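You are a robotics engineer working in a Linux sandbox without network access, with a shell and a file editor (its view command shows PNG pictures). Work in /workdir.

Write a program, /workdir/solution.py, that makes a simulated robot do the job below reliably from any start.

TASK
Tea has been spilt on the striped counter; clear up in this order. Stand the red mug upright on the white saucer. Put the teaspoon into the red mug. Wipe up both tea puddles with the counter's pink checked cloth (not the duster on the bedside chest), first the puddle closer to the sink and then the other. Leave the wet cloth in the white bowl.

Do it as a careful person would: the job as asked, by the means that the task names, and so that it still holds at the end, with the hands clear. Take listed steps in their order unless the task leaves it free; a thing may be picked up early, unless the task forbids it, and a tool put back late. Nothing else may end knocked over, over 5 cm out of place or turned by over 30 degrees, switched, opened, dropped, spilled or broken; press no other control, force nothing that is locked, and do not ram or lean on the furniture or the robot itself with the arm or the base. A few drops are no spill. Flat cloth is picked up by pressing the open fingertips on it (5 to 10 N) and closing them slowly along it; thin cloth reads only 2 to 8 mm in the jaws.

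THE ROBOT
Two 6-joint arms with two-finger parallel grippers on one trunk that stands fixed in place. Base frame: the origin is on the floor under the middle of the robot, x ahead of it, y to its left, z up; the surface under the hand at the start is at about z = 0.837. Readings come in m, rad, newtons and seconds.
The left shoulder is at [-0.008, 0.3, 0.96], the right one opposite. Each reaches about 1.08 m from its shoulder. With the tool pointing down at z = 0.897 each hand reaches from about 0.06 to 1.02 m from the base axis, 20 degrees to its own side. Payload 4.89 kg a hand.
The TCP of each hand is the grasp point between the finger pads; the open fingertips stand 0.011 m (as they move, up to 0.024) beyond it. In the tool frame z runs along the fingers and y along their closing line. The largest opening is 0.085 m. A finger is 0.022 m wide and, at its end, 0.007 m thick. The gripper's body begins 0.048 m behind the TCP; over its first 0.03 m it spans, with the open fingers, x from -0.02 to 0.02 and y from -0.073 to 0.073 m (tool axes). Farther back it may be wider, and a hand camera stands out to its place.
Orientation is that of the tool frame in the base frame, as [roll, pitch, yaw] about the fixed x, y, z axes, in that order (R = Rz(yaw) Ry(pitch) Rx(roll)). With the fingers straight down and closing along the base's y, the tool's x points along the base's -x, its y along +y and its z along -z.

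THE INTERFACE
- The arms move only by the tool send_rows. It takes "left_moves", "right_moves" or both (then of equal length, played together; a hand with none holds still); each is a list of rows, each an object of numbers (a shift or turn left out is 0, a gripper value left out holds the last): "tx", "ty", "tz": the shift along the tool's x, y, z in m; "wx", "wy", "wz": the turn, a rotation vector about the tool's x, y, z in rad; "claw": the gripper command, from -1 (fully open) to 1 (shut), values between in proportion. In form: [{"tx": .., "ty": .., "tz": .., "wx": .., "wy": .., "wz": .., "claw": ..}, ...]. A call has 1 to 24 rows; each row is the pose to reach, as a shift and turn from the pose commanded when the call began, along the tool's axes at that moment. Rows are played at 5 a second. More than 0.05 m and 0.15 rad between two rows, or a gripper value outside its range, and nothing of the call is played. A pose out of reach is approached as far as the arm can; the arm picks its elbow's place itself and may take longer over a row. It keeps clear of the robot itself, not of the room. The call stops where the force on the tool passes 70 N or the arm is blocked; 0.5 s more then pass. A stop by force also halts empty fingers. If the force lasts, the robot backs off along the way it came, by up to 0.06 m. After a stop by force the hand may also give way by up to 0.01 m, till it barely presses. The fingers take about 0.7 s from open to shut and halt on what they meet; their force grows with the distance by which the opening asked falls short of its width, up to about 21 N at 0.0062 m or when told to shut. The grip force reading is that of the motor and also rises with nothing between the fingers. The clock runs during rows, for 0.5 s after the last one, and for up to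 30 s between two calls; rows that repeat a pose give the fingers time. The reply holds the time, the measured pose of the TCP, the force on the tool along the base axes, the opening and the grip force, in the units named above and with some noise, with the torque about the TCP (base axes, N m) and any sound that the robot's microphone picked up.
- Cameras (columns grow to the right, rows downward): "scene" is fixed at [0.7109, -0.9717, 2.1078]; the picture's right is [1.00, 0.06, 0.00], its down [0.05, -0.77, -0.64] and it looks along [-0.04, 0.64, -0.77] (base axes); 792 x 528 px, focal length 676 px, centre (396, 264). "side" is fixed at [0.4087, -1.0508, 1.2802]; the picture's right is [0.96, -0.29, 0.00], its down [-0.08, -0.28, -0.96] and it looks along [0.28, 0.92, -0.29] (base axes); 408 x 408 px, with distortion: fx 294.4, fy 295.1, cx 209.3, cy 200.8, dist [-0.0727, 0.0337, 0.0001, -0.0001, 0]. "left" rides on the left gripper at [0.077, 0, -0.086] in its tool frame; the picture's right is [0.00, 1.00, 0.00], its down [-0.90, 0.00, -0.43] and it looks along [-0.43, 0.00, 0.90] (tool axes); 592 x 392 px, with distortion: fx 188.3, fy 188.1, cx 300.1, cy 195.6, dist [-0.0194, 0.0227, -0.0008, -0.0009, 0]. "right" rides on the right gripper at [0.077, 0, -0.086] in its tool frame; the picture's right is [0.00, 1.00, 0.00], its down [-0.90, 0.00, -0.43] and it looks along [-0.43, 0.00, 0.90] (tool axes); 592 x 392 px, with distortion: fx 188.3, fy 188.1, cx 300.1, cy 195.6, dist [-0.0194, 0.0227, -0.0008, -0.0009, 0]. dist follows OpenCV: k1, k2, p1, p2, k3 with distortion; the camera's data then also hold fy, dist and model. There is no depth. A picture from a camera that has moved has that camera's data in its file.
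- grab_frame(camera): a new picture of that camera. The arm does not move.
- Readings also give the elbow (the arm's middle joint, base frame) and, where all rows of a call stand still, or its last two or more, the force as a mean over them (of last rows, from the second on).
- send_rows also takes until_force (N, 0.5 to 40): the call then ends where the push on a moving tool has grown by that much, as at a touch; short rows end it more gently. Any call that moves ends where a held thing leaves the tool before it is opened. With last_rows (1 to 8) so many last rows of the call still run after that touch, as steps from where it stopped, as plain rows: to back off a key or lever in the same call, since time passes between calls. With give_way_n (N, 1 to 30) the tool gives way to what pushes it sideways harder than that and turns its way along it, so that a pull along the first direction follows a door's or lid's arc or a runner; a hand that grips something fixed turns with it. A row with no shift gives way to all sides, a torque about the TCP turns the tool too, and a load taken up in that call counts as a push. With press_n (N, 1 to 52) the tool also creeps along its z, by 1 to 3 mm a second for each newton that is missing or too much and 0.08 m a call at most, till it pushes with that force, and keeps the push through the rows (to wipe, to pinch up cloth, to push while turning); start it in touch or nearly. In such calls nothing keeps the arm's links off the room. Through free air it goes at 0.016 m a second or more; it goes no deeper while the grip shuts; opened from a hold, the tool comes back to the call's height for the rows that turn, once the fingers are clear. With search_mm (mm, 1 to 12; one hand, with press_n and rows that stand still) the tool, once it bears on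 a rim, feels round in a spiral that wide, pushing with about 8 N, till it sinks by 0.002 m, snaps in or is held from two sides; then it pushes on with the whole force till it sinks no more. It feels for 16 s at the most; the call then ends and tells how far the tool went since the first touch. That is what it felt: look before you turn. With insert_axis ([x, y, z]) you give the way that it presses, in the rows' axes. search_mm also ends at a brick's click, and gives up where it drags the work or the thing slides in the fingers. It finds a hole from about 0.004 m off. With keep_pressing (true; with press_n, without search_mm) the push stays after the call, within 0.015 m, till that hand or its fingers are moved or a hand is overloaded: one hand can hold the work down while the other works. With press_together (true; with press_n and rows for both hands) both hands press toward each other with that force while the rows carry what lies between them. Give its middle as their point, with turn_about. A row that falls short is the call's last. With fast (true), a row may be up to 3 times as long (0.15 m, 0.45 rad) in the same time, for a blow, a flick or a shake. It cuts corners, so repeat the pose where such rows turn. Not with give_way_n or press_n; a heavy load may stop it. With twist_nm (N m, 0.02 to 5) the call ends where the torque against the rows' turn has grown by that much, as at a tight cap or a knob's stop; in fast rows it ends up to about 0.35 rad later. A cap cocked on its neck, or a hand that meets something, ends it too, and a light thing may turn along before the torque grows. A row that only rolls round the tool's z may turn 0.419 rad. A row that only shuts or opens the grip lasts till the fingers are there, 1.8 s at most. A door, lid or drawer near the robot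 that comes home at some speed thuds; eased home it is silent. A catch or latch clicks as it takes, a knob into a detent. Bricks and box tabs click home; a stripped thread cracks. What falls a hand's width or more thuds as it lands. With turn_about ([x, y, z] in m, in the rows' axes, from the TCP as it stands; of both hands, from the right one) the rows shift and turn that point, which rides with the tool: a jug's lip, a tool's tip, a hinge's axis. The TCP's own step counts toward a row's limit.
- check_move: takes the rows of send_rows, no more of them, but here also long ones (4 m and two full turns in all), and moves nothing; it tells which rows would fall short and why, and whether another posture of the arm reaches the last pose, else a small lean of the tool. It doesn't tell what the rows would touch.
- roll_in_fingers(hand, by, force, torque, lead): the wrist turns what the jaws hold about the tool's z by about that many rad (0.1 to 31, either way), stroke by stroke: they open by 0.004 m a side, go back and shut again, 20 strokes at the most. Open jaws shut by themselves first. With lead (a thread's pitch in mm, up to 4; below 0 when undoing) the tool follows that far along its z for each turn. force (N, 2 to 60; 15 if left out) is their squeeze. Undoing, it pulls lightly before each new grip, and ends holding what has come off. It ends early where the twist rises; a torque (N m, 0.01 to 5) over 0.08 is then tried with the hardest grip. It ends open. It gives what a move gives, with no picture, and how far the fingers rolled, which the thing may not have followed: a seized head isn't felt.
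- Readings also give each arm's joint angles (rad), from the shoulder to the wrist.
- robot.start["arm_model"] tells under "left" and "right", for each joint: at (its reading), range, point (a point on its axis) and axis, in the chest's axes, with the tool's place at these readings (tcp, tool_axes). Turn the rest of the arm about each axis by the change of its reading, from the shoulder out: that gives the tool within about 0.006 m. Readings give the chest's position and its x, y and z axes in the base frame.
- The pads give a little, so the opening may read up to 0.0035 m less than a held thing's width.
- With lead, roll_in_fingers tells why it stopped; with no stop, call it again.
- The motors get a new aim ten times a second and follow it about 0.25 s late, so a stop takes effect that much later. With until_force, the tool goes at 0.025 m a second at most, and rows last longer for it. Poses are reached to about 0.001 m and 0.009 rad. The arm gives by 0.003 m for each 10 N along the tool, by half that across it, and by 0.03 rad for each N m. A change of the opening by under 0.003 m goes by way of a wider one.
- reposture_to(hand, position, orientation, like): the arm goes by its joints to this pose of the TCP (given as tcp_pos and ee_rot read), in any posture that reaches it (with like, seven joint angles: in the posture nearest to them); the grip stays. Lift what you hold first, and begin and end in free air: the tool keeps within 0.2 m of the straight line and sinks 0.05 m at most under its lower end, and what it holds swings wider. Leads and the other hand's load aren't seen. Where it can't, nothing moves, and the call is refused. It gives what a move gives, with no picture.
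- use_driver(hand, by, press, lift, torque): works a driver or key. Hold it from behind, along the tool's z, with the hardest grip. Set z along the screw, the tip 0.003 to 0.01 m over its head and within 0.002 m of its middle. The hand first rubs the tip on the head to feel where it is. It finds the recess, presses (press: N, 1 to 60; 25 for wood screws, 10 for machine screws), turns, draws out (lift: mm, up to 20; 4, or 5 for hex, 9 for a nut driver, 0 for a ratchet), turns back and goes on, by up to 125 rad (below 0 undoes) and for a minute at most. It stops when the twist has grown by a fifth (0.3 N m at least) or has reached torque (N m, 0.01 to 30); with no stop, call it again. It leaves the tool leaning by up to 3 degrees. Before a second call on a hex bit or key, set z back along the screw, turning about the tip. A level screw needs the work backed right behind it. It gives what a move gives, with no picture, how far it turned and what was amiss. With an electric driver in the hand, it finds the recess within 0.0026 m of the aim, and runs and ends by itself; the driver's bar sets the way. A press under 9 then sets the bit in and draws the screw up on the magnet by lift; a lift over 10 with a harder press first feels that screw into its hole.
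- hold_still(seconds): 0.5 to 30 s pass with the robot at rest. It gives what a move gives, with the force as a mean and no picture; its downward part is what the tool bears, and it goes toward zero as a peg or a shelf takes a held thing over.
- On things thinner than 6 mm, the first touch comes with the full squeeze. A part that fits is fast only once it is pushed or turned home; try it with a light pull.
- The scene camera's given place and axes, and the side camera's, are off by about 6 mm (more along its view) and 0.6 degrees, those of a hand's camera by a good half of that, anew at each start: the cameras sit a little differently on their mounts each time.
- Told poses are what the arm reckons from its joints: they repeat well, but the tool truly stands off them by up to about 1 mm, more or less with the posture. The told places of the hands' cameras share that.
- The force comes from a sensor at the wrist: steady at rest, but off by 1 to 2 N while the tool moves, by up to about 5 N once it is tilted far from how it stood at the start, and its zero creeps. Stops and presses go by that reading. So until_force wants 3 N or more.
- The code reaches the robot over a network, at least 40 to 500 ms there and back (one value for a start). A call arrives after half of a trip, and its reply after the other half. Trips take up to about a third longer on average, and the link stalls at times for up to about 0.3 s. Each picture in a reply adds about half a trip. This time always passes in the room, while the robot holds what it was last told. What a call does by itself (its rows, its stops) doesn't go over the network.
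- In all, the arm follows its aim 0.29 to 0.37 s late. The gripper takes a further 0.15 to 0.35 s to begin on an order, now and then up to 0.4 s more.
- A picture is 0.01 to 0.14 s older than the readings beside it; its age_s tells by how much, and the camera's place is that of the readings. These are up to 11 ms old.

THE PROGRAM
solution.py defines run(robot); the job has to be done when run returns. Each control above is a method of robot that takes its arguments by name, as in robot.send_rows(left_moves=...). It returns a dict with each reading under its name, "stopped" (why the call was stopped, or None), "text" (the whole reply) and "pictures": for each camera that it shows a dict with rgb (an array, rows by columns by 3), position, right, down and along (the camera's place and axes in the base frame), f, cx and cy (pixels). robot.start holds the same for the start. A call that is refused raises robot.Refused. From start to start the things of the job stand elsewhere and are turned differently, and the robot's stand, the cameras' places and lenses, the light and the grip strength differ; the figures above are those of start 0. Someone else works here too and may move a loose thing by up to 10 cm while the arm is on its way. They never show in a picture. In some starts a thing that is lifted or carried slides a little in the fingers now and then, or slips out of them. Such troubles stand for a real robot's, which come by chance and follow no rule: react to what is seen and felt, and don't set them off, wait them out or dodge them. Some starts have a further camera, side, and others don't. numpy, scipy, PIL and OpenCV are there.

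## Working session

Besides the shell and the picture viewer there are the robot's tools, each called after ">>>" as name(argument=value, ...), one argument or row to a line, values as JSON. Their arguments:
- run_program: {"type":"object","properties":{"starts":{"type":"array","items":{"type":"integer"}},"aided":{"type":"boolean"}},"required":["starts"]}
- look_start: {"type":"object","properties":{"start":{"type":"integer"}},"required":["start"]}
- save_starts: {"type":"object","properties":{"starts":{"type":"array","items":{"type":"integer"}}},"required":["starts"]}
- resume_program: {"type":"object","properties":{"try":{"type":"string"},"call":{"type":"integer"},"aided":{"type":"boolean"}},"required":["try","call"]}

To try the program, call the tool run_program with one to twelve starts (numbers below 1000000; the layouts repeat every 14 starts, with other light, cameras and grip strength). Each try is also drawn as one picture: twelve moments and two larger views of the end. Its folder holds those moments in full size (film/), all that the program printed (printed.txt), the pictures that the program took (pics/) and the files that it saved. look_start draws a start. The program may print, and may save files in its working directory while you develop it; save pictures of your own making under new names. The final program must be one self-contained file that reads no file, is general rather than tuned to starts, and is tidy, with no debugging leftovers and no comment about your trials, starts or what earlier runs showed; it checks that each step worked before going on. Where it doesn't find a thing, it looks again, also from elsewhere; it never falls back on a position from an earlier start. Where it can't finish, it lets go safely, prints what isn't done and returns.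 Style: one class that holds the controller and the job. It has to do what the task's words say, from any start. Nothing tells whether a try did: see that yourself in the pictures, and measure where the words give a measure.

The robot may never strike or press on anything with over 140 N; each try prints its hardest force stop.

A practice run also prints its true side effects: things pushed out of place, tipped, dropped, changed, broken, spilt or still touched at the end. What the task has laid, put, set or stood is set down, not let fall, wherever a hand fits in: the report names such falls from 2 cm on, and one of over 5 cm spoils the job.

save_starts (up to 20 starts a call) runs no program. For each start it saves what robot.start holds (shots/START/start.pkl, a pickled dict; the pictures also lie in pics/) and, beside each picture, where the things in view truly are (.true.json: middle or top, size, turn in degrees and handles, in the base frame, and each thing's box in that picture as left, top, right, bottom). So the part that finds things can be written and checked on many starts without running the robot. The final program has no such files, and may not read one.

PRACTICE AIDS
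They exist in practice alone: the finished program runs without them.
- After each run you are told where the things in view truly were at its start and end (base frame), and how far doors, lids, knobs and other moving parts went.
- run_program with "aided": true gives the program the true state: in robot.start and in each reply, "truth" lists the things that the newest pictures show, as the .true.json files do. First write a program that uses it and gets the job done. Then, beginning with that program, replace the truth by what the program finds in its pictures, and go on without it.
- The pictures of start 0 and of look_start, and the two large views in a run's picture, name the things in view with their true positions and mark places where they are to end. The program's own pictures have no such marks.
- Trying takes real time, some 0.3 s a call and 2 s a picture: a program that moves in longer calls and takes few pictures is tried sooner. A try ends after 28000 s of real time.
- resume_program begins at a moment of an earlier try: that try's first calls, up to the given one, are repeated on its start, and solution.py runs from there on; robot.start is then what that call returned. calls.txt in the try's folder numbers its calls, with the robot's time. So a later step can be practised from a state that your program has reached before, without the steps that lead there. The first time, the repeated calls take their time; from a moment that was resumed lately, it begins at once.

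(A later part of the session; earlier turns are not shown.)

View /tmp/q.png

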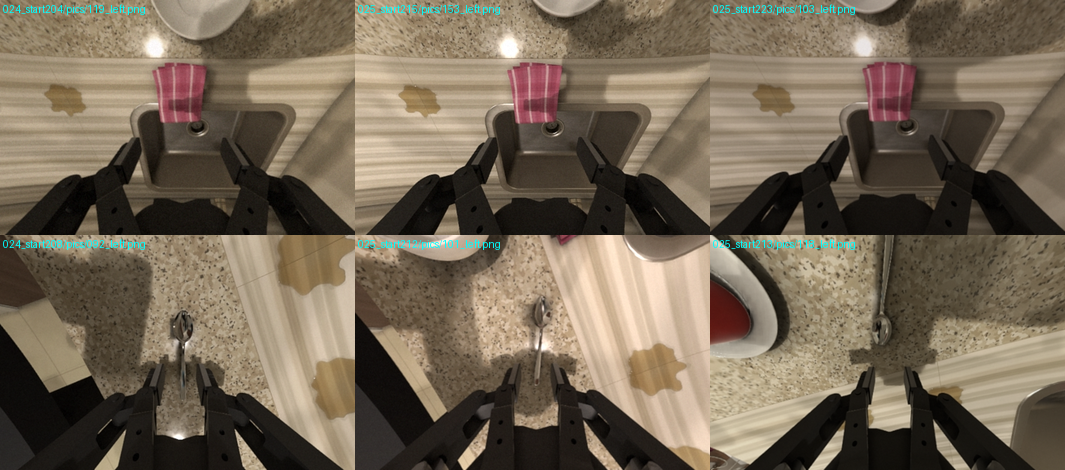

